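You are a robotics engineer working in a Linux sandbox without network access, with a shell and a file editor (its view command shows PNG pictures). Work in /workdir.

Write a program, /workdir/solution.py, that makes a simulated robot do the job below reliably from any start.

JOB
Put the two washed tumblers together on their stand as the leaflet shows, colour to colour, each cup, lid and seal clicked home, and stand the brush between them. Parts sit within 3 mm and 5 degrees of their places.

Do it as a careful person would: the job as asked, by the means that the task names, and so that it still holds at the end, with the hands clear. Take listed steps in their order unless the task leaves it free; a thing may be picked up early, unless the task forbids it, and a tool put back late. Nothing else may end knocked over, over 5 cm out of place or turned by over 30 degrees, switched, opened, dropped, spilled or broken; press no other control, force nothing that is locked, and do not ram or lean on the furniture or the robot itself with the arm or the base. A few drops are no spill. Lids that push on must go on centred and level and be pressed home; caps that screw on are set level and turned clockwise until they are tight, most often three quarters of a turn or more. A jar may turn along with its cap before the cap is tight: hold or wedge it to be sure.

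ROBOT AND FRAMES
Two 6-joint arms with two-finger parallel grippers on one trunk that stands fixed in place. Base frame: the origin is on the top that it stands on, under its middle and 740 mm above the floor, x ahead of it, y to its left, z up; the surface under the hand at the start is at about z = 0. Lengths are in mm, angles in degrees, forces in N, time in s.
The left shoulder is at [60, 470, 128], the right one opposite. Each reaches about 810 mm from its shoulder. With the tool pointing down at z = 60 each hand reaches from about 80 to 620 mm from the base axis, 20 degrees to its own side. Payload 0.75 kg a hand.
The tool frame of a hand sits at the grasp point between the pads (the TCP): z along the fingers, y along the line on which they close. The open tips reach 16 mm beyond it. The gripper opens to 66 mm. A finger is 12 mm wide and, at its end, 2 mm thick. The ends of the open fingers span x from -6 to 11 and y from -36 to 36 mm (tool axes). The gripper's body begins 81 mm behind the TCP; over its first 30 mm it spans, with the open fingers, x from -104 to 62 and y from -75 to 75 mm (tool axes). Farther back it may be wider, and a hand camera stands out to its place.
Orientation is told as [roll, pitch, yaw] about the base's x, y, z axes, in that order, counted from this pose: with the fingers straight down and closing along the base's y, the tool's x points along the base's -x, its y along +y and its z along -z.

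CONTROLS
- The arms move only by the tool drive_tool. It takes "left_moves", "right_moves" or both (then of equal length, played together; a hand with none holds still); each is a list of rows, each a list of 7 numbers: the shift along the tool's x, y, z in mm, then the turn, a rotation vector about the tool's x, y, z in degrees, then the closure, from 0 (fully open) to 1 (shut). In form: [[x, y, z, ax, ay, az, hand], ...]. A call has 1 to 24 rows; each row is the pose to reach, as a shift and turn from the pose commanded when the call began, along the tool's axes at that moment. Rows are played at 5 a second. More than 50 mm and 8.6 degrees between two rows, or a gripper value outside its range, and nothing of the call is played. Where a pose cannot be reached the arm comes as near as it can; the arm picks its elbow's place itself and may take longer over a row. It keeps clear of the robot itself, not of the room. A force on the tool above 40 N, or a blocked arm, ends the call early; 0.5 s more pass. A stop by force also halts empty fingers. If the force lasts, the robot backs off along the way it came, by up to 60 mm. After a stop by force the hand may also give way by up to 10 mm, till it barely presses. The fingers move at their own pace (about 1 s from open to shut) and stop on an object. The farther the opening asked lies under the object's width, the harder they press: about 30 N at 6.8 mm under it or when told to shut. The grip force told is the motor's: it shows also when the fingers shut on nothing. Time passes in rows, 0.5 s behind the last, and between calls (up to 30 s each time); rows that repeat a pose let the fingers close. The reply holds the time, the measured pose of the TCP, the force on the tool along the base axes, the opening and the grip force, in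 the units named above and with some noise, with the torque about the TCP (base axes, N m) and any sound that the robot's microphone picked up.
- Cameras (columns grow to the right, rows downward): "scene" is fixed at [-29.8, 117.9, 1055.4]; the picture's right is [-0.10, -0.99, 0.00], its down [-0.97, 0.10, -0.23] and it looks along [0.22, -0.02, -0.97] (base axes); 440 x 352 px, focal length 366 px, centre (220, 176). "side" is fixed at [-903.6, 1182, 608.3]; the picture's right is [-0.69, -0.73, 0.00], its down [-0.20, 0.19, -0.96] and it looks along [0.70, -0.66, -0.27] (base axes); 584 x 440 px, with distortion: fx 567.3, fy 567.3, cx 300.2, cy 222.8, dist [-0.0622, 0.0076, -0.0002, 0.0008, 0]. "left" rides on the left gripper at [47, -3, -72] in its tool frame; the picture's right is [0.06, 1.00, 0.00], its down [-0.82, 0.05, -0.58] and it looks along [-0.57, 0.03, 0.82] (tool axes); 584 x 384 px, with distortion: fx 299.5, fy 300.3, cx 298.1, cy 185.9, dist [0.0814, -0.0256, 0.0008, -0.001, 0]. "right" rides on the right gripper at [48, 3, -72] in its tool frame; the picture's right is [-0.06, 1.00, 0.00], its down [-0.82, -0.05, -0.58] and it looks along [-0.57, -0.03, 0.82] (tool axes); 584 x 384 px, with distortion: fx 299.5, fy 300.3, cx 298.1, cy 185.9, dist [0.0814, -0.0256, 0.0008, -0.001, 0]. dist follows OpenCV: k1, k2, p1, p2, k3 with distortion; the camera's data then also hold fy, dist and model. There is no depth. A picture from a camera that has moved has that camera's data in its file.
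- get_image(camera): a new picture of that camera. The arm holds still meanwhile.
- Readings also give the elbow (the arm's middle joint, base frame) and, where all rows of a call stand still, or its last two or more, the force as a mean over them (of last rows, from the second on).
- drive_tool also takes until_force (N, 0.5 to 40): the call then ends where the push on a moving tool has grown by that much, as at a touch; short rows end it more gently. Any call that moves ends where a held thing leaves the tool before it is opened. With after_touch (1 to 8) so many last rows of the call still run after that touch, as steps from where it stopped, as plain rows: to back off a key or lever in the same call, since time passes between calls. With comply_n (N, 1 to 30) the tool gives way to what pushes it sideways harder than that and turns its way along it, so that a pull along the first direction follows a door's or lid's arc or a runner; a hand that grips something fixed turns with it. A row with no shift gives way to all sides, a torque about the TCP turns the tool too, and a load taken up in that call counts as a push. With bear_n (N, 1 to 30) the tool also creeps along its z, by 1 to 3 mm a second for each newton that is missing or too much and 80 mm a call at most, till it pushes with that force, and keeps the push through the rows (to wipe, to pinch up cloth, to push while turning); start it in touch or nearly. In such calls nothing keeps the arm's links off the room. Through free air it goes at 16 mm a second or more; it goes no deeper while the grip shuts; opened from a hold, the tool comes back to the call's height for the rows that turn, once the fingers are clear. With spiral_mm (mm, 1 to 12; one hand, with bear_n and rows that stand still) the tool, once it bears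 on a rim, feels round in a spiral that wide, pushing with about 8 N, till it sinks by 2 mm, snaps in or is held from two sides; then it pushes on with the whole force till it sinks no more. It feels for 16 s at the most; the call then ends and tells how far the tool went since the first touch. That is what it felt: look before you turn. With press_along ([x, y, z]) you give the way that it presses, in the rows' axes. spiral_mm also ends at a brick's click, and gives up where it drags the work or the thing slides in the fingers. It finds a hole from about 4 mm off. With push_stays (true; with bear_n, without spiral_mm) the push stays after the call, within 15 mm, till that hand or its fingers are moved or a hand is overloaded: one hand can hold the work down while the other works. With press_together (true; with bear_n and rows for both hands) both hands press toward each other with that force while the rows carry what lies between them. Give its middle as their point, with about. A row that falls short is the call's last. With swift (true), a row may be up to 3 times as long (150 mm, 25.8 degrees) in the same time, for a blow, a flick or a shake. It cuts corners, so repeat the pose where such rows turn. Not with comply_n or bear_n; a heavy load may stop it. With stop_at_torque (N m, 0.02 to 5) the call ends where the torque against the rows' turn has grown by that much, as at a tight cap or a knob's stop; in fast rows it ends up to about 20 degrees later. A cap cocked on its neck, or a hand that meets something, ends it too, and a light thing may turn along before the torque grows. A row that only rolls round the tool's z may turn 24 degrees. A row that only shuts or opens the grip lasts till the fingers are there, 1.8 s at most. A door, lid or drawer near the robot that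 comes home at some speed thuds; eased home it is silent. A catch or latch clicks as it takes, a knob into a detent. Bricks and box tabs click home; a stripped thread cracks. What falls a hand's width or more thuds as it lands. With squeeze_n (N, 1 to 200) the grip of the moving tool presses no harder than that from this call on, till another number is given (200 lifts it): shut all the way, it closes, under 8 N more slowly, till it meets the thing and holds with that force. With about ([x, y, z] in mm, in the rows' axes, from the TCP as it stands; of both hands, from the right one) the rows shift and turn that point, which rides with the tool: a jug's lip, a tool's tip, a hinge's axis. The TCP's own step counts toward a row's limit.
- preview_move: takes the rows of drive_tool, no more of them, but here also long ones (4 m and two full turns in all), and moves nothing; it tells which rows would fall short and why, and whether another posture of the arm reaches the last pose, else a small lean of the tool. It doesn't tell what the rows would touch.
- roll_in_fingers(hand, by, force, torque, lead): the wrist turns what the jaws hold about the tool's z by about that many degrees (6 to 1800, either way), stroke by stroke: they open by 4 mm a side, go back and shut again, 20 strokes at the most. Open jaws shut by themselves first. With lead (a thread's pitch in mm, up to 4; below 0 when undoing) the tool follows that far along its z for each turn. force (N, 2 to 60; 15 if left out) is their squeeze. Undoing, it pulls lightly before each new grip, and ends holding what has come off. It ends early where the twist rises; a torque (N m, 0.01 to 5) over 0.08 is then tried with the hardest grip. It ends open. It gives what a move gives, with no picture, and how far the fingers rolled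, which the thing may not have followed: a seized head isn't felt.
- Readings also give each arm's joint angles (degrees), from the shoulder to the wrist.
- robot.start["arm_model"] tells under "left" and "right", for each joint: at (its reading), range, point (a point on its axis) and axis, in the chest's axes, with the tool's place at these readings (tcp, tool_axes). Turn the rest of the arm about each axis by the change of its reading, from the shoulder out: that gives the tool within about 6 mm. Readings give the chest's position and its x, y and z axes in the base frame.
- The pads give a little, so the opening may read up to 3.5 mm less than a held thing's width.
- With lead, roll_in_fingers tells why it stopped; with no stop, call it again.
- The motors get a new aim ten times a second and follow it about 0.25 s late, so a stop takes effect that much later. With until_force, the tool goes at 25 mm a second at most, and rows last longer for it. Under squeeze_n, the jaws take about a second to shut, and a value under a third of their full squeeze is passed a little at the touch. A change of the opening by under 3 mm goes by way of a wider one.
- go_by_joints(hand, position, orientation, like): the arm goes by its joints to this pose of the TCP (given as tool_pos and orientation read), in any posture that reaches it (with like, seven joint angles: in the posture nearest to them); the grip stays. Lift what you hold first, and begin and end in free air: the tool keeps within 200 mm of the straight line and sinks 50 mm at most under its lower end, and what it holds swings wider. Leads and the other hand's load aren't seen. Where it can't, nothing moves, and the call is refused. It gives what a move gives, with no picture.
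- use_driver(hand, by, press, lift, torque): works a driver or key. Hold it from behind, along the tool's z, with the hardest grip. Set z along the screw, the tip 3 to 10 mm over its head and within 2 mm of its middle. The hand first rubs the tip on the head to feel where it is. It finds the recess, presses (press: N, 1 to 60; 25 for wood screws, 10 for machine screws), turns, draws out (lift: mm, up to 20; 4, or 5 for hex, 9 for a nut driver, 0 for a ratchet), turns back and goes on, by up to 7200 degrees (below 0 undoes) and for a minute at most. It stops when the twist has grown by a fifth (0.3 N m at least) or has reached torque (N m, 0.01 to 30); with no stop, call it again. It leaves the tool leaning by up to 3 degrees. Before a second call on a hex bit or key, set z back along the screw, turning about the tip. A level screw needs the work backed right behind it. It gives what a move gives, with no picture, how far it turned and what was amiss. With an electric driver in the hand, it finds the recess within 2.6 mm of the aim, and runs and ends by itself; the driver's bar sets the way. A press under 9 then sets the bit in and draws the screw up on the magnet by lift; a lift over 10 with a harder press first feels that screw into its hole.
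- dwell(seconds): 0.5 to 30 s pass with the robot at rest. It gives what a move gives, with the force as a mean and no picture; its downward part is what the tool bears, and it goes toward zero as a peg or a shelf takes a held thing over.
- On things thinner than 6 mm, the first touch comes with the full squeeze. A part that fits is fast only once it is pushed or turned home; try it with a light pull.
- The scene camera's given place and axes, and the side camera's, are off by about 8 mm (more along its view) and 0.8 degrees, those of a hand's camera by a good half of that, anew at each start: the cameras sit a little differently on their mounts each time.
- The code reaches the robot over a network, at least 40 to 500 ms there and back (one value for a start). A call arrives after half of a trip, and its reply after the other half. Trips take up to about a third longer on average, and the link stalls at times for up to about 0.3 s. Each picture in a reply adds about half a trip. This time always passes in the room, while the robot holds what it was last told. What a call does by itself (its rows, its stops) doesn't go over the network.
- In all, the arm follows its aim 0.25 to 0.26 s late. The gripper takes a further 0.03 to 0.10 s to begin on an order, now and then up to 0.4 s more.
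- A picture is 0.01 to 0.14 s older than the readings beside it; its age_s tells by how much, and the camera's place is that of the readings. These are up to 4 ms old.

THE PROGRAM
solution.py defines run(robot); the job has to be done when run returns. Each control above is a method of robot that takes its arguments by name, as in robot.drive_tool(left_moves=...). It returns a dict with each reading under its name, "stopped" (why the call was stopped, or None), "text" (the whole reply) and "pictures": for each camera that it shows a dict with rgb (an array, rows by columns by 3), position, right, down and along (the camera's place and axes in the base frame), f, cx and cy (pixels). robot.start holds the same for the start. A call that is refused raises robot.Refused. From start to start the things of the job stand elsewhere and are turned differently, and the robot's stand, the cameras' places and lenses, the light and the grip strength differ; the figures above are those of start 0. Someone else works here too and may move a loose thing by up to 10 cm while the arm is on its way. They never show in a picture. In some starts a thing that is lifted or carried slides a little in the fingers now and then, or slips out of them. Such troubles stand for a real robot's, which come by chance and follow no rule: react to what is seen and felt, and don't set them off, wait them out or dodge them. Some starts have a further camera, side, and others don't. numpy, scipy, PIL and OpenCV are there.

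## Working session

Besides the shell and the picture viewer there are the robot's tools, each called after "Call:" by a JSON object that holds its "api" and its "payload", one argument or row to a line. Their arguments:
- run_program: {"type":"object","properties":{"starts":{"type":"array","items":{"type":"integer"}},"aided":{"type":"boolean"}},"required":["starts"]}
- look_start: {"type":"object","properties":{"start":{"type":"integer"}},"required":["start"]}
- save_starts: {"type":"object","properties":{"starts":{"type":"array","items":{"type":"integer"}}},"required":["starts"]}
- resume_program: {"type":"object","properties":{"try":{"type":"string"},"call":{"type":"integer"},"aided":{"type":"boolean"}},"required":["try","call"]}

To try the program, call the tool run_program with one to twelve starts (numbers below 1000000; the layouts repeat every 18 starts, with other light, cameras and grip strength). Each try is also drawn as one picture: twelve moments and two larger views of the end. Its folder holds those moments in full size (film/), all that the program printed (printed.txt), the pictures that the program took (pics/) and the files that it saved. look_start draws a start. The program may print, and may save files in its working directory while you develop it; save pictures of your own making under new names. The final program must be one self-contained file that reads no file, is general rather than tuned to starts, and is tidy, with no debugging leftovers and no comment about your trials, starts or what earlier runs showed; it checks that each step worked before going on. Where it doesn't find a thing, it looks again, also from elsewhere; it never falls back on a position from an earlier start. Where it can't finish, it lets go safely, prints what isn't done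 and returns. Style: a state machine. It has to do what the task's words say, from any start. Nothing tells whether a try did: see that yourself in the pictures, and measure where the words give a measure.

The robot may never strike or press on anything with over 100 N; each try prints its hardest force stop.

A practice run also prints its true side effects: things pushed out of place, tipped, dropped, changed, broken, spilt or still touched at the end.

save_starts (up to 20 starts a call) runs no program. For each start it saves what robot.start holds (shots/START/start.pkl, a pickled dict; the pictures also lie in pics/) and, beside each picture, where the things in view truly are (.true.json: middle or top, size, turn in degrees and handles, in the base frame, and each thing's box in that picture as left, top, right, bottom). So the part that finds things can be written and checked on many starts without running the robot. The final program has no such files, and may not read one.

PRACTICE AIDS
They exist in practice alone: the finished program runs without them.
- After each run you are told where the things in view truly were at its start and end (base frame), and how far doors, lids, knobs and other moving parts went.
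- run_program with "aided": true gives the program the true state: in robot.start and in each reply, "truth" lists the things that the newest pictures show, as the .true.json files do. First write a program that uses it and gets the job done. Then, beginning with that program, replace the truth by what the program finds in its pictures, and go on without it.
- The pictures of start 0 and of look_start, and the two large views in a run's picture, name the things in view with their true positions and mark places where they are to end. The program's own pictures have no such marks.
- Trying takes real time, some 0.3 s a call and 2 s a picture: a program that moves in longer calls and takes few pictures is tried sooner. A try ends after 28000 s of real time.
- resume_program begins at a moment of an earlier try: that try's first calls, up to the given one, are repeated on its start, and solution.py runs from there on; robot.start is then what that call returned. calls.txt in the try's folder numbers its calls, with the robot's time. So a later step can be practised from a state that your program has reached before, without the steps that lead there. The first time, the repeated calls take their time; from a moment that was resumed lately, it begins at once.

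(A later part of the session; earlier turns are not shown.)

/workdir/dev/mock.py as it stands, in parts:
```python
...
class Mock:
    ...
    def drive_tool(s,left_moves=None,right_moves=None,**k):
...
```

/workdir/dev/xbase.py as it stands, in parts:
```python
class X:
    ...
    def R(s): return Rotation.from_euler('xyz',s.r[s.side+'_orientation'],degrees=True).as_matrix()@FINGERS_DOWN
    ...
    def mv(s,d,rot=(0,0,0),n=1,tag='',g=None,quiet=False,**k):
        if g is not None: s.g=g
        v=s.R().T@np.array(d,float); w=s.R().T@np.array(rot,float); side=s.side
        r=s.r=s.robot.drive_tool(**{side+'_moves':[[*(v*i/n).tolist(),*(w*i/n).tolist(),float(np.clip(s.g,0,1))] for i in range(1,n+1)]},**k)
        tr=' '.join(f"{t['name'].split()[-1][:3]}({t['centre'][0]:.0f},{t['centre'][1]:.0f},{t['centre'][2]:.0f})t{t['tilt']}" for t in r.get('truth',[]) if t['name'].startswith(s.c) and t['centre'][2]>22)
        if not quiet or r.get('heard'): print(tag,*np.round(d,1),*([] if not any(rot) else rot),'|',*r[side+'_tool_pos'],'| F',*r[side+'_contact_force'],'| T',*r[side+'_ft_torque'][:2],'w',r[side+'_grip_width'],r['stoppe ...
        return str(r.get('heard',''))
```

View /workdir/start0/pics/000_scene.png

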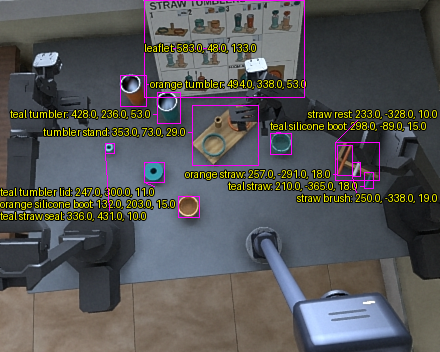

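View /workdir/start0/pics/000_side.png

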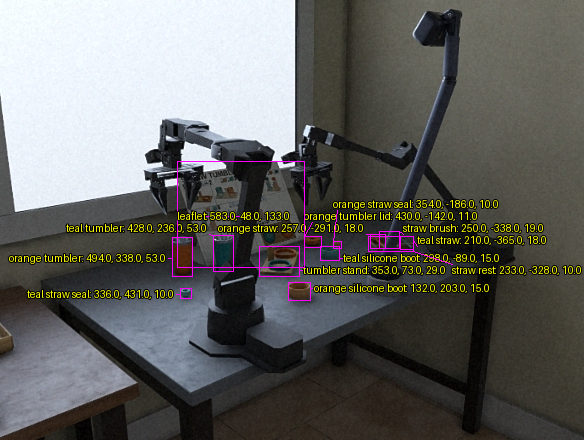

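```bash
cd /workdir; ls runs/016_start1 runs/019_start1; for r in 014 015 016 017 018 019; do echo == $r; cut -c1-200 runs/${r}_start1/printed.txt | head -40; done; tail -25 solution.py
```

```text
runs/016_start1:
calls.txt
film
film.png
pics
printed.txt
solution.py

runs/019_start1:
calls.txt
film
film.png
pics
printed.txt
solution.py
== 014
  SEE start boot(306,2,27)t0 tumbler(306,2,69)t0
lift 0 0 12 | 306.9 2.6 121.9 | 2.5 -7.3 -64.6 | F -1.0 1.9 -2.6 | T -0.07 -0.04 0.0 w 56.5  
  SEE lifted boot(305,3,35)t0 tumbler(305,3,77)t0
down 0 0 -16 | 308.6 -0.0 122.4 | 2.5 -9.1 -64.7 | F -0.5 1.2 10.1 | T 0.17 0.18 -0.05 w 56.5  
press 0 0 -4 | 308.5 0.4 117.1 | 2.6 -9.0 -64.7 | F 0.9 -0.6 -0.2 | T 0.06 0.06 0.0 w 56.5  
press 0 0 -4 | 308.3 0.8 114.3 | 2.5 -9.0 -64.7 | F -1.4 1.7 6.7 | T 0.23 0.1 0.02 w 56.5  
  SEE down boot(306,1,27)t1 tumbler(306,1,69)t1
side 2 0 0 | 308.4 0.6 114.3 | 2.6 -9.1 -64.6 | F -1.7 2.9 5.6 | T 0.03 0.0 -0.01 w 56.5  
side 2 0 0 | 308.5 0.4 114.3 | 2.6 -9.0 -64.7 | F -3.1 5.5 4.2 | T 0.08 0.04 0.0 w 56.5  
side 2 0 0 | 308.7 0.3 114.3 | 2.6 -9.0 -64.9 | F -2.9 4.9 4.6 | T 0.02 0.04 0.03 w 56.5  
  SEE side boot(306,1,27)t1 tumbler(307,1,69)t1
side 2 0 0 | 309.1 -0.1 114.5 | 2.5 -9.0 -65.1 | F -4.8 6.0 4.2 | T 0.06 0.08 -0.03 w 56.5  
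side 2 0 0 | 310.1 -1.2 114.7 | 2.5 -8.9 -65.2 | F -5.1 6.4 4.5 | T 0.08 0.13 -0.03 w 56.5  
side 2 0 0 | 310.4 -1.4 114.7 | 2.4 -8.9 -65.3 | F -4.9 5.7 6.2 | T 0.1 0.16 0.0 w 56.5  
  SEE side boot(307,1,28)t2 tumbler(308,-1,70)t2
side 2 0 0 | 311.4 -2.7 115.1 | 2.4 -9.1 -65.4 | F -5.7 6.3 5.6 | T 0.06 0.16 -0.02 w 56.5  
side 2 0 0 | 311.9 -3.2 115.2 | 2.3 -9.1 -65.5 | F -6.9 6.3 6.7 | T 0.08 0.2 -0.03 w 56.5  
side 2 0 0 | 312.4 -4.0 115.2 | 2.2 -9.2 -65.5 | F -6.1 5.2 6.7 | T 0.06 0.21 -0.02 w 56.5  
  SEE side boot(307,1,29)t4 tumbler(309,-2,70)t4
side 2 0 0 | 313.1 -5.0 115.7 | 2.2 -9.3 -65.6 | F -5.2 5.6 7.6 | T 0.01 0.25 0.0 w 56.5  
side 2 0 0 | 313.9 -5.8 115.9 | 2.1 -9.3 -65.6 | F -6.3 5.4 6.7 | T -0.02 0.25 0.0 w 56.5  
side 2 0 0 | 314.5 -6.7 115.9 | 2.1 -9.3 -65.7 | F -5.6 4.7 6.6 | T -0.02 0.28 -0.01 w 56.5  
  SEE side boot(307,0,30)t7 tumbler(310,-3,71)t7
side 2 0 0 | 315.3 -7.2 116.2 | 2.0 -9.3 -65.8 | F -6.3 3.7 6.4 | T -0.01 0.31 0.0 w 56.5  
side 2 0 0 | 316.0 -7.8 116.2 | 1.9 -9.3 -65.8 | F -6.8 3.9 5.5 | T -0.06 0.32 0.03 w 56.5  
back -28 0 0 | 310.7 -1.9 114.3 | 2.6 -9.6 -64.7 | F 0.9 -2.2 8.7 | T -0.06 -0.04 -0.02 w 56.5  
  SEE back boot(307,1,28)t2 tumbler(308,0,70)t2
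press 0 0 -3 | 309.9 -1.1 114.2 | 2.6 -9.7 -64.6 | F -0.2 -0.2 10.8 | T 0.03 0.01 0.0 w 56.5  
press 0 0 -3 | 309.9 -1.1 114.1 | 2.7 -9.9 -64.6 | F -0.6 1.5 12.6 | T 0.16 0.06 0.02 w 56.5  
press 0 0 -3 | 309.9 -1.2 114.0 | 2.7 -10.1 -64.6 | F -1.2 1.9 15.9 | T 0.22 0.08 0.04 w 56.5  
press 0 0 -3 | 310.2 -1.8 113.8 | 2.7 -10.5 -64.7 | F -1.9 3.2 16.7 | T 0.18 0.07 0.06 w 56.5  
press 0 0 -3 | 310.0 -1.5 113.7 | 2.7 -10.8 -64.7 | F -2.2 3.1 18.1 | T 0.22 0.09 0.01 w 56.5  
press 0 0 -3 | 310.1 -1.9 113.6 | 2.7 -11.1 -64.7 | F -2.3 3.8 20.1 | T 0.2 0.11 0.0 w 56.5  
  SEE pressed boot(307,0,28)t2 tumbler(308,-1,69)t2
lift 0 0 42 | 307.9 1.9 127.0 | 2.7 -8.1 -64.5 | F -1.3 2.8 -1.5 | T -0.02 -0.1 0.0 w 56.5  
  SEE lifted boot(306,3,41)t0 tumbler(306,2,83)t0
== 015
open 0 0 0 | 308.0 1.2 114.3 | F 1.2 -2.4 0.7 | T 0.05 0.06 w 66.1  boo(306,2,27)t0 tum(306,2,69)t0 
up 0 0 34 | 307.7 2.6 138.9 | F -0.2 0.2 -1.9 | T -0.05 -0.06 w 66.1  boo(306,2,27)t0 tum(306,2,69)t0 
54 0 0 0 | 308.1 2.0 143.7 | F -0.3 1.0 -1.4 | T -0.07 -0.1 w 53.9  boo(306,2,27)t0 tum(306,2,69)t0 
down 0 0 -8 | 308.9 0.3 141.6 | F 1.3 -4.1 0.0 | T 0.12 -0.01 w 53.9  boo(306,2,27)t0 tum(306,2,69)t0 
press 0 0 -3 | 308.8 0.4 138.8 | F 2.3 -3.5 0.9 | T 0.1 -0.03 w 53.9  boo(306,2,27)t0 tum(306,2,69)t0 
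press 0 0 -3 | 308.7 0.1 138.0 | F 1.8 -3.3 4.5 | T 0.05 0.14 w 53.9  boo(306,2,27)t0 tum(306,2,69)t0 
press 0 0 -3 | 308.6 -0.5 138.2 | F 1.6 -0.9 6.5 | T 0.09 0.18 w 54.2  boo(306,2,27)t1 tum(306,1,69)t1 
press 0 0 -3 | 308.6 -0.5 138.2 | F 1.6 -0.7 8.3 | T 0.1 0.15 w 54.2  boo(306,1,27)t1 tum(306,1,69)t1 
press 0 0 -3 | 308.7 -0.6 138.2 | F 1.4 0.5 10.8 | T 0.05 0.16 w 54.2  boo(306,1,27)t1 tum(306,1,69)t1 
press 0 0 -3 | 308.9 -1.3 138.2 | F 0.3 0.2 12.4 | T 0.14 0.19 w 54.2  boo(306,1,27)t1 tum(306,0,69)t1 
press 0 0 -3 | 309.0 -1.5 138.2 | F 1.0 0.6 12.4 | T 0.11 0.21 w 54.2  boo(306,1,27)t1 tum(306,0,69)t1 
press 0 0 -3 | 309.3 -1.8 138.3 | F -0.3 0.3 14.9 | T 0.13 0.19 w 54.2  boo(306,1,27)t1 tum(306,0,69)t1 
press 0 0 -3 | 309.3 -1.8 138.3 | F -1.1 2.0 17.6 | T 0.17 0.25 w 54.2  boo(306,1,27)t1 tum(306,0,69)t1 
press 0 0 -3 | 309.3 -1.7 138.3 | F -1.2 2.9 18.2 | T 0.17 0.18 w 54.2  boo(306,1,27)t1 tum(306,0,69)t1 
press 0 0 -3 | 309.6 -2.2 138.4 | F -2.2 2.6 21.0 | T 0.21 0.22 w 54.2  boo(306,0,28)t1 tum(307,-1,69)t1 
press 0 0 -3 | 310.1 -3.1 138.6 | F -1.1 3.7 23.7 | T 0.18 0.22 w 54.2  boo(306,0,28)t2 tum(307,-1,69)t2 
press 0 0 -3 | 310.1 -3.2 138.6 | F -2.1 3.7 25.6 | T 0.24 0.2 w 54.2  boo(306,0,28)t2 tum(307,-1,69)t2 
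press 0 0 -3 | 310.6 -3.9 138.7 | F -2.7 4.4 29.1 | T 0.26 0.25 w 54.2  boo(306,0,28)t3 tum(307,-2,70)t3 
up 0 0 50 | 308.4 0.9 152.8 | F -2.4 4.0 -1.0 | T -0.06 -0.07 w 53.9  boo(306,1,27)t0 tum(306,1,69)t0 
open 0 0 0 | 308.5 0.7 153.1 | F -0.5 2.7 -1.8 | T 0.0 -0.01 w 66.1  boo(306,1,27)t0 tum(306,1,69)t0 
down 0 0 -34 | 309.3 -2.3 125.9 | F -0.1 0.2 0.3 | T 0.02 0.01 w 66.1  boo(306,1,27)t0 tum(306,1,69)t0 
grip 0 0 0 | 309.3 -2.0 124.8 | F 0.7 0.9 3.8 | T -0.03 0.14 w 56.3  boo(306,1,27)t0 tum(306,1,69)t0 
lift 0 0 14 | 308.5 -0.1 131.8 | F -1.7 3.7 -2.7 | T -0.08 -0.01 w 56.3  boo(306,2,34)t1 tum(306,2,76)t1 
== 016
press 0 0 -1 | 310.5 1.7 137.7 | F 0.3 0.3 1.2 | T -0.07 0.03 w 58.0  boo(306,2,27)t0 tum(306,2,69)t0 lid(305,1,126)t0 
press 0 0 -1 | 310.6 2.1 137.4 | F 0.9 0.2 0.6 | T -0.08 0.0 w 58.0  boo(306,2,27)t0 tum(306,2,69)t0 lid(306,2,126)t0 
press 0 0 -1 | 310.5 2.1 136.1 | F 0.4 1.2 4.8 | T -0.09 0.06 w 58.0  boo(306,2,27)t0 tum(306,2,69)t0 lid(306,2,124)t0 
press 0 0 -1 | 310.5 2.3 136.1 | F -0.1 0.1 6.0 | T -0.08 0.07 w 58.0  boo(306,2,27)t0 tum(306,2,69)t0 lid(306,2,124)t0 
press 0 0 -1 | 310.6 2.5 136.1 | F 1.5 0.0 6.7 | T -0.12 0.1 w 58.0  boo(306,2,27)t0 tum(306,2,69)t0 lid(306,2,124)t0 
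press 0 0 -1 | 310.9 2.3 136.1 | F 0.5 0.2 7.7 | T -0.14 0.09 w 58.0  boo(306,2,27)t0 tum(306,2,69)t0 lid(306,2,124)t0 
press 0 0 -1 | 311.0 2.5 136.0 | F -0.3 -0.1 8.5 | T -0.15 0.13 w 58.0  boo(306,2,27)t0 tum(306,2,69)t0 lid(306,2,124)t0 
press 0 0 -1 | 311.1 2.8 136.0 | F -0.8 -1.0 9.0 | T -0.13 0.14 w 58.0  boo(306,2,27)t0 tum(306,2,69)t0 lid(306,3,124)t0 
press 0 0 -1 | 310.9 3.5 135.8 | F 1.8 0.4 11.5 | T -0.09 0.11 w 58.0  boo(306,2,27)t0 tum(306,2,69)t0 lid(306,3,124)t0 
press 0 0 -1 | 311.1 3.8 135.7 | F -0.3 -0.9 12.1 | T -0.08 0.11 w 58.0  boo(306,2,27)t0 tum(306,3,69)t0 lid(306,3,124)t1 
press 0 0 -1 | 310.7 3.6 134.6 | F 0.7 -0.1 11.0 | T -0.17 0.11 w 58.0  boo(306,2,27)t0 tum(306,3,68)t0 lid(306,3,123)t0 SNAP, POP
more 0 0 -2 | 310.7 3.7 134.5 | F -0.5 -0.2 12.9 | T -0.12 0.14 w 58.0  boo(306,2,27)t0 tum(306,3,68)t1 lid(306,3,123)t0 
more 0 0 -2 | 310.8 4.1 134.5 | F 0.0 -0.4 13.6 | T -0.13 0.14 w 58.0  boo(306,2,27)t0 tum(306,3,68)t1 lid(306,4,123)t1 
more 0 0 -2 | 311.1 4.8 134.5 | F -0.9 -1.8 15.7 | T -0.16 0.16 w 58.0  boo(306,2,27)t0 tum(306,3,68)t1 lid(306,4,123)t1 
more 0 0 -2 | 311.1 4.9 134.5 | F -0.7 -1.0 16.2 | T -0.12 0.18 w 58.0  boo(306,3,27)t0 tum(306,4,68)t1 lid(306,4,123)t1 
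more 0 0 -2 | 311.2 5.1 134.4 | F -1.5 -1.8 17.3 | T -0.1 0.14 w 58.0  boo(306,3,27)t0 tum(306,4,68)t1 lid(307,5,123)t1 
more 0 0 -2 | 311.5 5.7 134.4 | F -1.2 -2.5 18.6 | T -0.12 0.17 w 58.0  boo(306,3,27)t0 tum(307,4,69)t1 lid(307,5,123)t1 
more 0 0 -2 | 311.5 6.0 134.2 | F -0.4 -2.0 19.6 | T -0.05 0.14 w 58.0  boo(306,3,27)t0 tum(307,4,69)t2 lid(307,5,123)t2 
more 0 0 -2 | 311.6 6.4 133.5 | F -1.4 -1.7 21.2 | T -0.05 0.16 w 58.0  boo(306,3,27)t0 tum(307,4,69)t2 lid(307,6,123)t2 
more 0 0 -2 | 311.6 6.3 132.1 | F -1.3 -0.5 20.5 | T -0.04 0.08 w 58.0  boo(306,3,27)t0 tum(307,4,69)t1 lid(307,5,123)t2 
more 0 0 -2 | 311.8 6.4 130.2 | F -0.2 -2.3 22.3 | T -0.08 0.11 w 58.0  boo(306,3,27)t0 tum(307,4,69)t1 lid(307,5,123)t1 
lift 0 0 42 | 310.3 0.9 142.3 | F -1.6 -2.9 -2.5 | T 0.04 -0.1 w 58.0  boo(305,1,27)t1 tum(305,0,81)t1 lid(305,-1,135)t1 
== 017
rest 0 0 -1 | 310.5 1.6 137.8 | F 1.0 1.6 1.6 | T -0.07 0.03 w 58.0  boo(306,2,27)t0 tum(306,2,69)t0 lid(305,1,126)t0 
rest 0 0 -1 | 310.3 1.5 136.6 | F 0.6 -0.4 0.3 | T -0.07 0.0 w 58.0  boo(306,2,27)t0 tum(306,1,69)t0 lid(305,1,125)t0 
rest 0 0 -1 | 310.5 1.9 136.5 | F 0.5 0.3 0.5 | T -0.03 0.03 w 58.0  boo(306,2,27)t0 tum(306,2,69)t0 lid(305,1,125)t0 
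open 0 0 0 | 310.5 1.9 135.8 | F 0.0 -0.5 1.2 | T -0.02 -0.05 w 66.1  boo(306,2,27)t0 tum(306,2,69)t0 lid(305,1,124)t0 
up 0 0 28 | 309.4 0.0 156.3 | F -1.1 -2.8 -1.2 | T 0.04 -0.03 w 66.1  boo(306,2,27)t0 tum(306,2,69)t0 lid(305,1,124)t0 
36 0 0 0 | 309.5 0.2 156.7 | F -0.6 -2.6 -1.0 | T 0.01 0.03 w 36.0  boo(306,2,27)t0 tum(306,2,69)t0 lid(305,1,124)t0 
down 0 0 -10 | 310.4 2.1 152.0 | F 0.7 1.2 1.0 | T -0.08 0.03 w 36.0  boo(306,2,27)t0 tum(306,2,69)t0 lid(305,1,124)t0 
press 0 0 -2 | 310.4 2.5 151.0 | F 0.4 1.1 1.2 | T -0.02 0.04 w 36.0  boo(306,2,27)t0 tum(306,2,69)t0 lid(305,1,124)t0 
press 0 0 -2 | 310.5 3.2 149.7 | F 0.3 1.6 7.3 | T -0.13 0.06 w 36.0  boo(306,2,27)t0 tum(306,2,69)t0 lid(306,2,124)t0 
press 0 0 -2 | 310.5 3.2 149.6 | F 0.0 1.6 9.8 | T -0.14 0.08 w 36.0  boo(306,2,27)t0 tum(306,2,69)t0 lid(306,2,124)t0 
press 0 0 -2 | 310.4 3.1 149.5 | F 1.3 1.3 11.8 | T -0.13 0.03 w 36.0  boo(306,2,27)t0 tum(306,2,69)t0 lid(306,2,124)t0 
press 0 0 -2 | 310.5 3.4 149.6 | F 0.4 -0.3 11.5 | T -0.18 0.07 w 36.0  boo(306,2,27)t0 tum(306,2,69)t0 lid(306,3,124)t0 
press 0 0 -2 | 310.3 3.4 148.1 | F 1.0 1.9 11.5 | T -0.13 0.14 w 36.0  boo(306,2,27)t0 tum(306,2,68)t0 lid(306,2,123)t0 SNAP, POP
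more 0 0 -2 | 310.5 3.8 148.2 | F -0.6 -0.1 12.7 | T -0.12 0.09 w 36.0  boo(306,2,27)t0 tum(306,3,68)t0 lid(306,3,123)t0 
more 0 0 -2 | 310.6 4.0 148.2 | F -0.5 -0.1 14.9 | T -0.15 0.15 w 36.0  boo(306,2,27)t0 tum(306,3,68)t1 lid(306,3,123)t1 
more 0 0 -2 | 310.7 4.6 148.3 | F -1.3 -0.5 16.1 | T -0.14 0.15 w 36.0  boo(306,2,27)t0 tum(306,3,68)t1 lid(306,4,123)t1 
up 0 0 28 | 309.2 0.2 158.3 | F -2.5 -3.8 -2.3 | T 0.06 -0.06 w 36.0  boo(306,2,27)t0 tum(306,2,69)t0 lid(306,2,123)t0 
open 0 0 0 | 309.5 0.3 160.0 | F -1.2 -3.3 -1.0 | T 0.07 0.05 w 66.1  boo(306,2,27)t0 tum(306,2,69)t0 lid(306,2,123)t0 
down 0 0 -30 | 310.0 3.0 135.3 | F -0.8 0.7 1.5 | T -0.03 0.06 w 66.1  boo(306,2,27)t0 tum(306,2,69)t0 lid(306,2,123)t0 
grip 0 0 0 | 310.6 3.6 134.5 | F -0.1 1.2 6.0 | T 0.0 0.04 w 58.0  boo(306,2,27)t0 tum(306,3,68)t0 lid(306,3,123)t1 
lift 0 0 16 | 309.8 0.9 141.7 | F -1.1 -2.8 -3.8 | T 0.18 -0.14 w 58.0  boo(305,1,27)t0 tum(305,1,76)t0 lid(304,1,130)t0 
== 018
open 0 0 0 | 310.0 1.2 131.9 | F 0.0 -0.1 0.2 | T 0.08 -0.02 w 66.1  boo(306,2,27)t0 tum(305,1,69)t0 lid(305,1,123)t0 
down 0 0 -22 | 310.7 2.0 118.2 | F 0.3 0.5 1.7 | T -0.03 0.04 w 66.1  boo(306,2,27)t0 tum(305,1,69)t0 lid(305,1,123)t0 
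grip 0 0 0 | 310.8 2.5 117.3 | F 0.4 1.2 3.6 | T 0.01 -0.1 w 56.5  boo(306,2,27)t0 tum(306,1,69)t0 lid(306,1,123)t0 SNAP
press 0.0 0.0 -2.5 | 310.8 2.4 117.3 | F -0.7 0.3 8.0 | T -0.2 -0.04 w 56.5  boo(306,1,27)t0 tum(306,1,69)t0 lid(306,1,123)t0 
press 0.0 0.0 -2.5 | 310.8 2.9 117.3 | F -1.0 -0.5 12.3 | T -0.23 0.12 w 56.5  boo(306,2,27)t0 tum(306,2,69)t0 lid(306,2,123)t0 
press 0.0 0.0 -2.5 | 310.5 3.3 117.4 | F -0.3 -1.4 12.8 | T -0.14 0.18 w 56.5  boo(306,2,27)t0 tum(306,2,69)t0 lid(306,2,123)t0 
press 0.0 0.0 -2.5 | 310.5 3.6 117.4 | F -0.1 -2.1 14.4 | T -0.11 0.22 w 56.5  boo(306,2,27)t0 tum(306,2,69)t0 lid(306,3,123)t0 
press 0.0 0.0 -2.5 | 310.8 4.2 117.5 | F -1.5 -2.2 15.4 | T -0.12 0.25 w 56.5  boo(306,2,27)t1 tum(306,3,69)t1 lid(306,3,123)t1 
press 0.0 0.0 -2.5 | 310.8 4.5 117.4 | F -2.7 -3.2 17.0 | T -0.15 0.33 w 56.5  boo(306,3,27)t1 tum(306,3,69)t1 lid(306,4,123)t1 
press 0.0 0.0 -2.5 | 310.8 4.6 117.4 | F -2.0 -4.1 18.6 | T -0.19 0.34 w 56.5  boo(306,3,27)t1 tum(306,3,69)t1 lid(306,4,123)t1 
press 0.0 0.0 -2.5 | 311.0 5.3 117.2 | F -2.3 -4.3 20.4 | T -0.17 0.26 w 56.5  boo(306,3,27)t1 tum(306,4,69)t1 lid(307,5,124)t1 
press 0.0 0.0 -2.5 | 311.2 5.6 117.0 | F -2.0 -3.0 21.6 | T -0.12 0.23 w 56.5  boo(306,3,27)t1 tum(307,4,69)t1 lid(307,5,124)t1 
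press 0.0 0.0 -2.5 | 311.5 6.5 116.7 | F -2.2 -4.2 23.2 | T -0.1 0.25 w 56.8  boo(306,3,28)t1 tum(307,4,69)t2 lid(307,5,124)t2 
lift 0.0 0.0 40.5 | 310.2 0.5 125.2 | F -1.9 -3.4 -3.5 | T 0.04 -0.02 w 56.5  boo(305,1,36)t1 tum(305,0,78)t1 lid(305,-2,133)t1 
down 0 0 -12 | 311.3 2.7 124.9 | F -0.7 -1.2 11.3 | T -0.25 0.14 w 56.5  boo(307,4,36)t2 tum(307,2,78)t2 lid(306,1,132)t2 
press 0 0 -2 | 311.1 3.1 124.7 | F -1.4 -2.3 11.7 | T -0.3 0.18 w 56.5  boo(307,4,36)t2 tum(306,3,78)t2 lid(306,1,132)t2 
press 0 0 -2 | 310.8 2.9 116.5 | F 0.1 0.5 -0.9 | T -0.03 0.03 w 56.5  boo(306,2,28)t1 tum(306,2,69)t1 lid(306,1,124)t1 
press 0 0 -2 | 310.9 3.0 115.8 | F -0.4 0.6 2.1 | T -0.23 0.2 w 56.5  boo(306,2,27)t1 tum(306,2,69)t1 lid(306,1,123)t1 
press 0 0 -2 | 310.9 3.9 115.5 | F 0.1 0.3 9.8 | T -0.15 0.34 w 56.5  boo(306,2,27)t0 tum(306,2,69)t0 lid(306,2,123)t0 
press 0 0 -2 | 311.0 4.2 115.6 | F -1.3 -1.6 10.5 | T -0.25 0.36 w 56.5  boo(306,2,27)t0 tum(306,2,69)t0 lid(306,3,123)t0 
press 0 0 -2 | 310.9 4.5 115.4 | F -1.2 -1.9 12.5 | T -0.17 0.35 w 56.5  boo(306,2,27)t0 tum(306,3,69)t0 lid(306,3,123)t0 
press 0 0 -2 | 311.0 5.0 115.4 | F -1.5 -1.7 14.7 | T -0.18 0.35 w 56.5  boo(306,3,27)t0 tum(306,3,69)t0 lid(306,4,123)t0 
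press 0 0 -2 | 311.1 5.2 115.4 | F -1.1 -1.6 15.2 | T -0.19 0.4 w 56.5  boo(306,3,27)t0 tum(306,3,69)t0 lid(306,4,123)t0 
press 0 0 -2 | 311.1 5.4 115.4 | F -1.1 -2.8 15.9 | T -0.2 0.38 w 56.5  boo(307,3,27)t0 tum(306,3,69)t0 lid(306,4,123)t0 
press 0 0 -2 | 311.2 5.7 115.4 | F -2.4 -3.3 17.4 | T -0.19 0.39 w 56.5  boo(307,3,27)t1 tum(306,4,69)t1 lid(306,4,123)t1 
press 0 0 -2 | 311.3 6.3 115.6 | F -3.8 -4.2 18.3 | T -0.16 0.26 w 56.5  boo(307,3,27)t1 tum(307,4,69)t1 lid(307,5,124)t1 
press 0 0 -2 | 311.9 7.1 115.6 | F -2.3 -4.1 19.4 | T -0.15 0.27 w 56.5  boo(307,3,28)t1 tum(307,5,69)t2 lid(307,6,124)t2 
lift 0 0 34 | 310.7 1.4 123.2 | F -1.8 -4.0 -2.9 | T 0.07 -0.06 w 56.5  boo(306,2,35)t1 tum(305,1,77)t1 lid(305,-1,131)t1 
== 019
open 0 0 0 | 310.0 1.2 131.9 | F 0.0 -0.1 0.2 | T 0.08 -0.02 w 66.1  boo(306,2,27)t0 tum(305,1,69)t0 lid(305,1,123)t0 
down 0 0 -22 | 310.7 2.0 118.2 | F 0.3 0.5 1.7 | T -0.03 0.04 w 66.1  boo(306,2,27)t0 tum(305,1,69)t0 lid(305,1,123)t0 
grip 0 0 0 | 310.8 2.5 117.3 | F 0.4 1.2 3.6 | T 0.01 -0.1 w 56.5  boo(306,2,27)t0 tum(306,1,69)t0 lid(306,1,123)t0 SNAP
open 0 0 0 | 310.8 2.3 117.0 | F 0.7 -0.1 1.0 | T 0.03 -0.02 w 66.1  boo(306,2,27)t0 tum(306,2,69)t0 lid(306,2,123)t0 
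up 0 0 48 | 310.1 0.3 151.4 | F -0.5 -1.5 -2.4 | T 0.1 0.01 w 66.1  boo(306,2,27)t0 tum(306,2,69)t0 lid(306,2,123)t0 
36 0 0 0 | 310.0 -0.3 153.0 | F -0.9 -0.7 -0.3 | T 0.03 -0.01 w 36.0  boo(306,2,27)t0 tum(306,2,69)t0 lid(306,2,123)t0 
down 0 0 -10 | 311.1 2.5 148.6 | F 1.4 2.9 5.5 | T -0.1 0.11 w 36.0  boo(306,2,27)t0 tum(306,2,69)t0 lid(306,2,123)t0 
press 0 0 -2 | 311.1 2.4 148.6 | F 1.7 1.7 5.3 | T -0.07 0.11 w 36.0  boo(306,2,27)t0 tum(306,2,69)t0 lid(306,2,123)t0 
press 0 0 -2 | 311.2 2.7 148.7 | F 0.1 1.5 5.9 | T -0.08 0.14 w 36.0  boo(306,2,27)t0 tum(306,2,69)t0 lid(306,2,123)t0 
press 0 0 -2 | 311.1 2.7 148.6 | F 0.7 1.4 7.8 | T -0.08 0.16 w 36.0  boo(306,2,27)t0 tum(306,2,69)t0 lid(306,2,123)t0 
press 0 0 -2 | 310.9 3.0 148.2 | F 1.4 1.3 9.6 | T -0.12 0.12 w 36.0  boo(306,2,27)t0 tum(306,2,68)t0 lid(306,3,123)t0 POP
more 0 0 -2 | 310.9 3.2 148.2 | F 1.8 1.2 10.5 | T -0.13 0.15 w 36.0  boo(306,2,27)t0 tum(306,2,68)t0 lid(306,3,123)t0 
more 0 0 -2 | 311.1 3.9 148.4 | F 0.5 0.9 11.4 | T -0.13 0.19 w 36.0  boo(306,2,27)t0 tum(306,3,68)t1 lid(306,3,123)t1 
up 0 0 24 | 310.1 0.7 163.1 | F -2.5 -4.5 -1.8 | T 0.06 -0.01 w 36.0  boo(306,2,27)t0 tum(306,2,69)t0 lid(306,2,123)t0 
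open 0 0 0 | 309.9 0.8 163.5 | F -2.0 -3.1 -1.1 | T 0.06 -0.06 w 66.1  boo(306,2,27)t0 tum(306,2,69)t0 lid(306,2,123)t0 
down 0 0 -30 | 310.6 2.7 139.4 | F -0.3 0.8 2.0 | T -0.05 0.04 w 66.1  boo(306,2,27)t0 tum(306,2,69)t0 lid(306,2,123)t0 
grip 0 0 0 | 310.9 2.9 138.9 | F -0.1 -1.8 4.3 | T 0.05 -0.04 w 58.0  boo(306,2,27)t0 tum(306,2,68)t0 lid(306,2,123)t0 
lift 0 0 16 | 310.0 0.1 145.6 | F -1.2 -3.1 -4.3 | T 0.13 -0.1 w 58.0  boo(305,1,27)t1 tum(305,0,75)t1 lid(305,-1,130)t1 
                     .75 * fore + .25 * pitch, hand @ elbow[:, 2] * JOINT_SIGN[side][3], pitch, 0])

class X:
    def __init__(s,robot,c,side=None):
        s.c=c; s.robot=robot; s.r=robot.start; s.side=side or ('left' if s.r['left_gripper_force']>10 else 'right'); s.g=1. if s.r[s.side+'_gripper_force']>10 else 1-s.r[s.side+'_grip_width']/66
    def R(s): return Rotation.from_euler('xyz',s.r[s.side+'_orientation'],degrees=True).as_matrix()@FINGERS_DOWN
    def F(s): return s.r[s.side+'_contact_force'][2]
    def mv(s,d,rot=(0,0,0),n=1,tag='',g=None,quiet=False,**k):
        if g is not None: s.g=g
        v=s.R().T@np.array(d,float); w=s.R().T@np.array(rot,float); side=s.side
        r=s.r=s.robot.drive_tool(**{side+'_moves':[[*(v*i/n).tolist(),*(w*i/n).tolist(),float(np.clip(s.g,0,1))] for i in range(1,n+1)]},**k)
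        tr=' '.join(f"{t['name'].split()[-1][:3]}({t['centre'][0]:.0f},{t['centre'][1]:.0f},{t['centre'][2]:.0f})t{t['tilt']}" for t in r.get('truth',[]) if t['name'].startswith(s.c) and t['centre'][2]>22)
        if not quiet or r.get('heard'): print(tag,*np.round(d,1),*([] if not any(rot) else rot),'|',*r[side+'_tool_pos'],'| F',*r[side+'_contact_force'],'| T',*r[side+'_ft_torque'][:2],'w',r[side+'_grip_width'],r['stopped'] or '',tr,str(r.get('heard','')).upper())
        return str(r.get('heard',''))
def run(robot):
    x=X(robot,'orange'); robot.get_image(camera='scene')
    x.mv((0,0,0),n=3,g=0,tag='open'); x.mv((0,0,-22),n=6,tag='down'); x.mv((0,0,0),n=3,g=1,tag='grip')
    x.mv((0,0,0),n=3,g=0,tag='open'); x.mv((0,0,48),n=6,tag='up'); x.mv((0,0,0),n=3,g=1-36/66,tag='36')
    x.mv((0,0,-10),n=3,tag='down')
    for i in range(20):
        h=x.mv((0,0,-2),tag='press')
        if x.F()>25 or h: break
    for j in range(2): x.mv((0,0,-2),tag='more')
    x.mv((0,0,2*i+18),n=6,tag='up'); x.mv((0,0,0),n=3,g=0,tag='open'); x.mv((0,0,-30),n=6,tag='down'); x.mv((0,0,0),n=3,g=1,tag='grip')
    x.mv((0,0,16),n=4,tag='lift')
```

```bash
cd /workdir; cat src/a_geometry.py dev/xbase.py > solution.py; cat >> solution.py <<'EOF'
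def tap(x,depths,tag='tap'):
    s=x; side=s.side; down=s.R().T@np.array([0,0,-1.])
    r=s.r=s.robot.drive_tool(**{side+'_moves':[[*(down*d).tolist(),0,0,0,float(s.g)] for d in depths]})
    tr=' '.join(f"{t['name'].split()[-1][:3]}({t['centre'][0]:.0f},{t['centre'][1]:.0f},{t['centre'][2]:.0f})t{t['tilt']}" for t in r.get('truth',[]) if t['name'].startswith(s.c) and t['centre'][2]>22)
    print(tag,depths,'|',*r[side+'_tool_pos'],'| F',*r[side+'_contact_force'],r['stopped'] or '',tr,str(r.get('heard','')).upper())
    return str(r.get('heard',''))
def run(robot):
    x=X(robot,'orange'); robot.get_image(camera='scene')
    for i in range(3): x.mv((0,0,-1),tag='rest')
    for A in range(4,40,1):
        h=tap(x,[A,-3,0])
        if h: break
    if 'pop' in h:
        x.mv((0,0,0),n=3,g=0,tag='open'); x.mv((0,0,-18),n=6,tag='down'); x.mv((0,0,0),n=3,g=1,tag='grip')
        x.mv((0,0,0),n=3,g=0,tag='open'); x.mv((0,0,30),n=6,tag='up'); x.mv((0,0,-12),n=6,tag='down'); x.mv((0,0,0),n=3,g=1,tag='grip')
    for A in range(4,40,1):
        h=tap(x,[A,-3,0])
        if h: break
EOF
```

```text
(no output)
```

Call:
{"api": "resume_program", "payload": {
  "try": "010_start1",
  "call": 209,
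  "aided": true
}}

```text
start 1: the program ran to its end; ended at 377 s after 22 calls; force stops 0; side effects: tu orange lid is still touched; picture: runs/020_start1/film.png
truly, at the start (base frame, mm): tumbler stand middle [316.0, 58.0, 29.0], turned -94.0 degrees; teal silicone boot middle [131.0, -65.0, 15.0], turned 16.0 degrees; teal straw middle [270.0, -390.0, 18.0], turned -72.0 degrees; orange silicone boot middle [434.0, -24.0, 15.0], turned -132.0 degrees; orange straw middle [242.0, -306.0, 18.0], turned -72.0 degrees; straw brush middle [274.0, -341.0, 19.0], turned -72.0 degrees; teal tumbler middle [438.0, 196.0, 53.0], turned -122.0 degrees; teal tumbler lid middle [176.0, 207.0, 11.0], turned -137.0 degrees; teal straw seal middle [358.0, 336.0, 10.0], turned 15.0 degrees; orange tumbler middle [459.0, 291.0, 53.0], turned -91.0 degrees; orange tumbler lid middle [408.0, -189.0, 11.0], turned 67.0 degrees; orange straw seal middle [346.0, -102.0, 10.0], turned -141.0 degrees; leaflet middle [613.0, 54.0, 133.0], turned -91.0 degrees; straw rest middle [256.0, -348.0, 10.0], turned -72.0 degrees
truly, at the end (base frame, mm): tumbler stand middle [316.0, 57.0, 29.0], turned -94.0 degrees; teal silicone boot middle [314.0, 114.0, 27.0], turned 43.0 degrees; teal straw middle [270.0, -390.0, 18.0], turned -72.0 degrees; orange silicone boot middle [306.0, 2.0, 27.0], turned -132.0 degrees; orange straw middle [242.0, -306.0, 18.0], turned -72.0 degrees; straw brush middle [274.0, -341.0, 19.0], turned -72.0 degrees; teal tumbler middle [314.0, 114.0, 69.0], turned -126.0 degrees; teal tumbler lid middle [314.0, 114.0, 123.0], turned -124.0 degrees; teal straw seal middle [358.0, 336.0, 10.0], turned 15.0 degrees; orange tumbler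 middle [305.0, 2.0, 68.0], turned -118.0 degrees; orange tumbler lid middle [305.0, 2.0, 123.0], turned 96.0 degrees; orange straw seal middle [346.0, -102.0, 10.0], turned -141.0 degrees; leaflet middle [613.0, 54.0, 133.0], turned -91.0 degrees; straw rest middle [256.0, -348.0, 10.0], turned -72.0 degrees
rest 0 0 -1 | 310.5 1.7 137.7 | F 0.3 0.3 1.2 | T -0.07 0.03 w 58.0  boo(306,2,27)t0 tum(306,2,69)t0 lid(305,1,126)t0 
rest 0 0 -1 | 310.6 2.1 137.4 | F 0.9 0.2 0.6 | T -0.08 0.0 w 58.0  boo(306,2,27)t0 tum(306,2,69)t0 lid(306,2,126)t0 
rest 0 0 -1 | 310.5 2.1 136.1 | F 0.4 1.2 4.8 | T -0.09 0.06 w 58.0  boo(306,2,27)t0 tum(306,2,69)t0 lid(306,2,124)t0 
tap [4, -3, 0] | 310.7 2.6 136.0 | F 0.3 -1.1 5.8  boo(306,2,27)t0 tum(306,2,69)t0 lid(306,2,124)t0 
tap [5, -3, 0] | 310.6 2.4 136.1 | F 0.4 1.3 4.9  boo(306,2,27)t0 tum(306,2,69)t0 lid(306,2,124)t0 
tap [6, -3, 0] | 310.6 2.5 136.1 | F 0.2 -0.1 5.7  boo(306,2,27)t0 tum(306,2,69)t0 lid(306,2,124)t0 
tap [7, -3, 0] | 310.6 2.5 136.1 | F 0.0 -0.1 6.1  boo(306,2,27)t0 tum(306,2,69)t0 lid(306,2,124)t0 
tap [8, -3, 0] | 310.5 2.5 136.1 | F -0.7 0.2 4.4  boo(306,2,27)t0 tum(306,2,69)t0 lid(306,2,124)t0 
tap [9, -3, 0] | 309.9 1.4 135.9 | F -0.7 -0.4 2.9  boo(306,2,27)t0 tum(305,1,69)t0 lid(305,1,124)t0 
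tap [10, -3, 0] | 309.9 1.1 134.9 | F 0.2 -3.5 1.8  boo(306,2,27)t0 tum(305,1,69)t1 lid(305,1,123)t1 SNAP, POP
open 0 0 0 | 309.4 -0.0 132.5 | F -0.9 -2.3 0.0 | T 0.03 -0.05 w 66.1  boo(306,2,27)t0 tum(305,2,69)t0 lid(305,2,123)t0 
down 0 0 -18 | 310.4 2.2 119.1 | F 0.3 -0.2 1.2 | T -0.09 -0.01 w 66.1  boo(306,2,27)t0 tum(305,2,69)t0 lid(305,2,123)t0 
grip 0 0 0 | 310.2 2.2 117.1 | F -1.3 -0.7 3.3 | T 0.17 0.09 w 56.5  boo(306,2,27)t0 tum(305,2,69)t0 lid(305,2,123)t0 SNAP
open 0 0 0 | 310.1 2.0 116.8 | F -0.4 -0.5 0.5 | T 0.05 -0.06 w 66.1  boo(306,2,27)t0 tum(306,2,69)t0 lid(306,2,123)t0 
up 0 0 30 | 309.1 -0.3 133.4 | F -1.1 -1.1 -0.9 | T 0.06 -0.01 w 66.1  boo(306,2,27)t0 tum(306,2,69)t0 lid(306,2,123)t0 
down 0 0 -12 | 310.5 2.7 131.6 | F 1.3 1.6 0.3 | T -0.06 0.07 w 66.1  boo(306,2,27)t0 tum(306,2,69)t0 lid(306,2,123)t0 
grip 0 0 0 | 310.5 2.6 131.4 | F 0.9 1.0 2.7 | T 0.03 0.1 w 58.0  boo(306,2,27)t0 tum(305,2,69)t0 lid(305,2,123)t0 
tap [4, -3, 0] | 310.5 2.8 131.4 | F 1.5 2.9 3.8  boo(306,2,27)t0 tum(305,2,69)t0 lid(305,2,123)t0 
tap [5, -3, 0] | 310.5 2.8 131.4 | F 1.8 1.5 1.7  boo(306,2,27)t0 tum(305,2,69)t0 lid(305,2,123)t0 
tap [6, -3, 0] | 310.5 2.8 131.4 | F 1.0 0.6 2.1  boo(306,2,27)t0 tum(305,2,69)t0 lid(305,2,123)t0 
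tap [7, -3, 0] | 310.4 2.7 131.2 | F 0.7 0.3 1.2  boo(306,2,27)t0 tum(305,2,68)t0 lid(305,2,123)t0 POP
```

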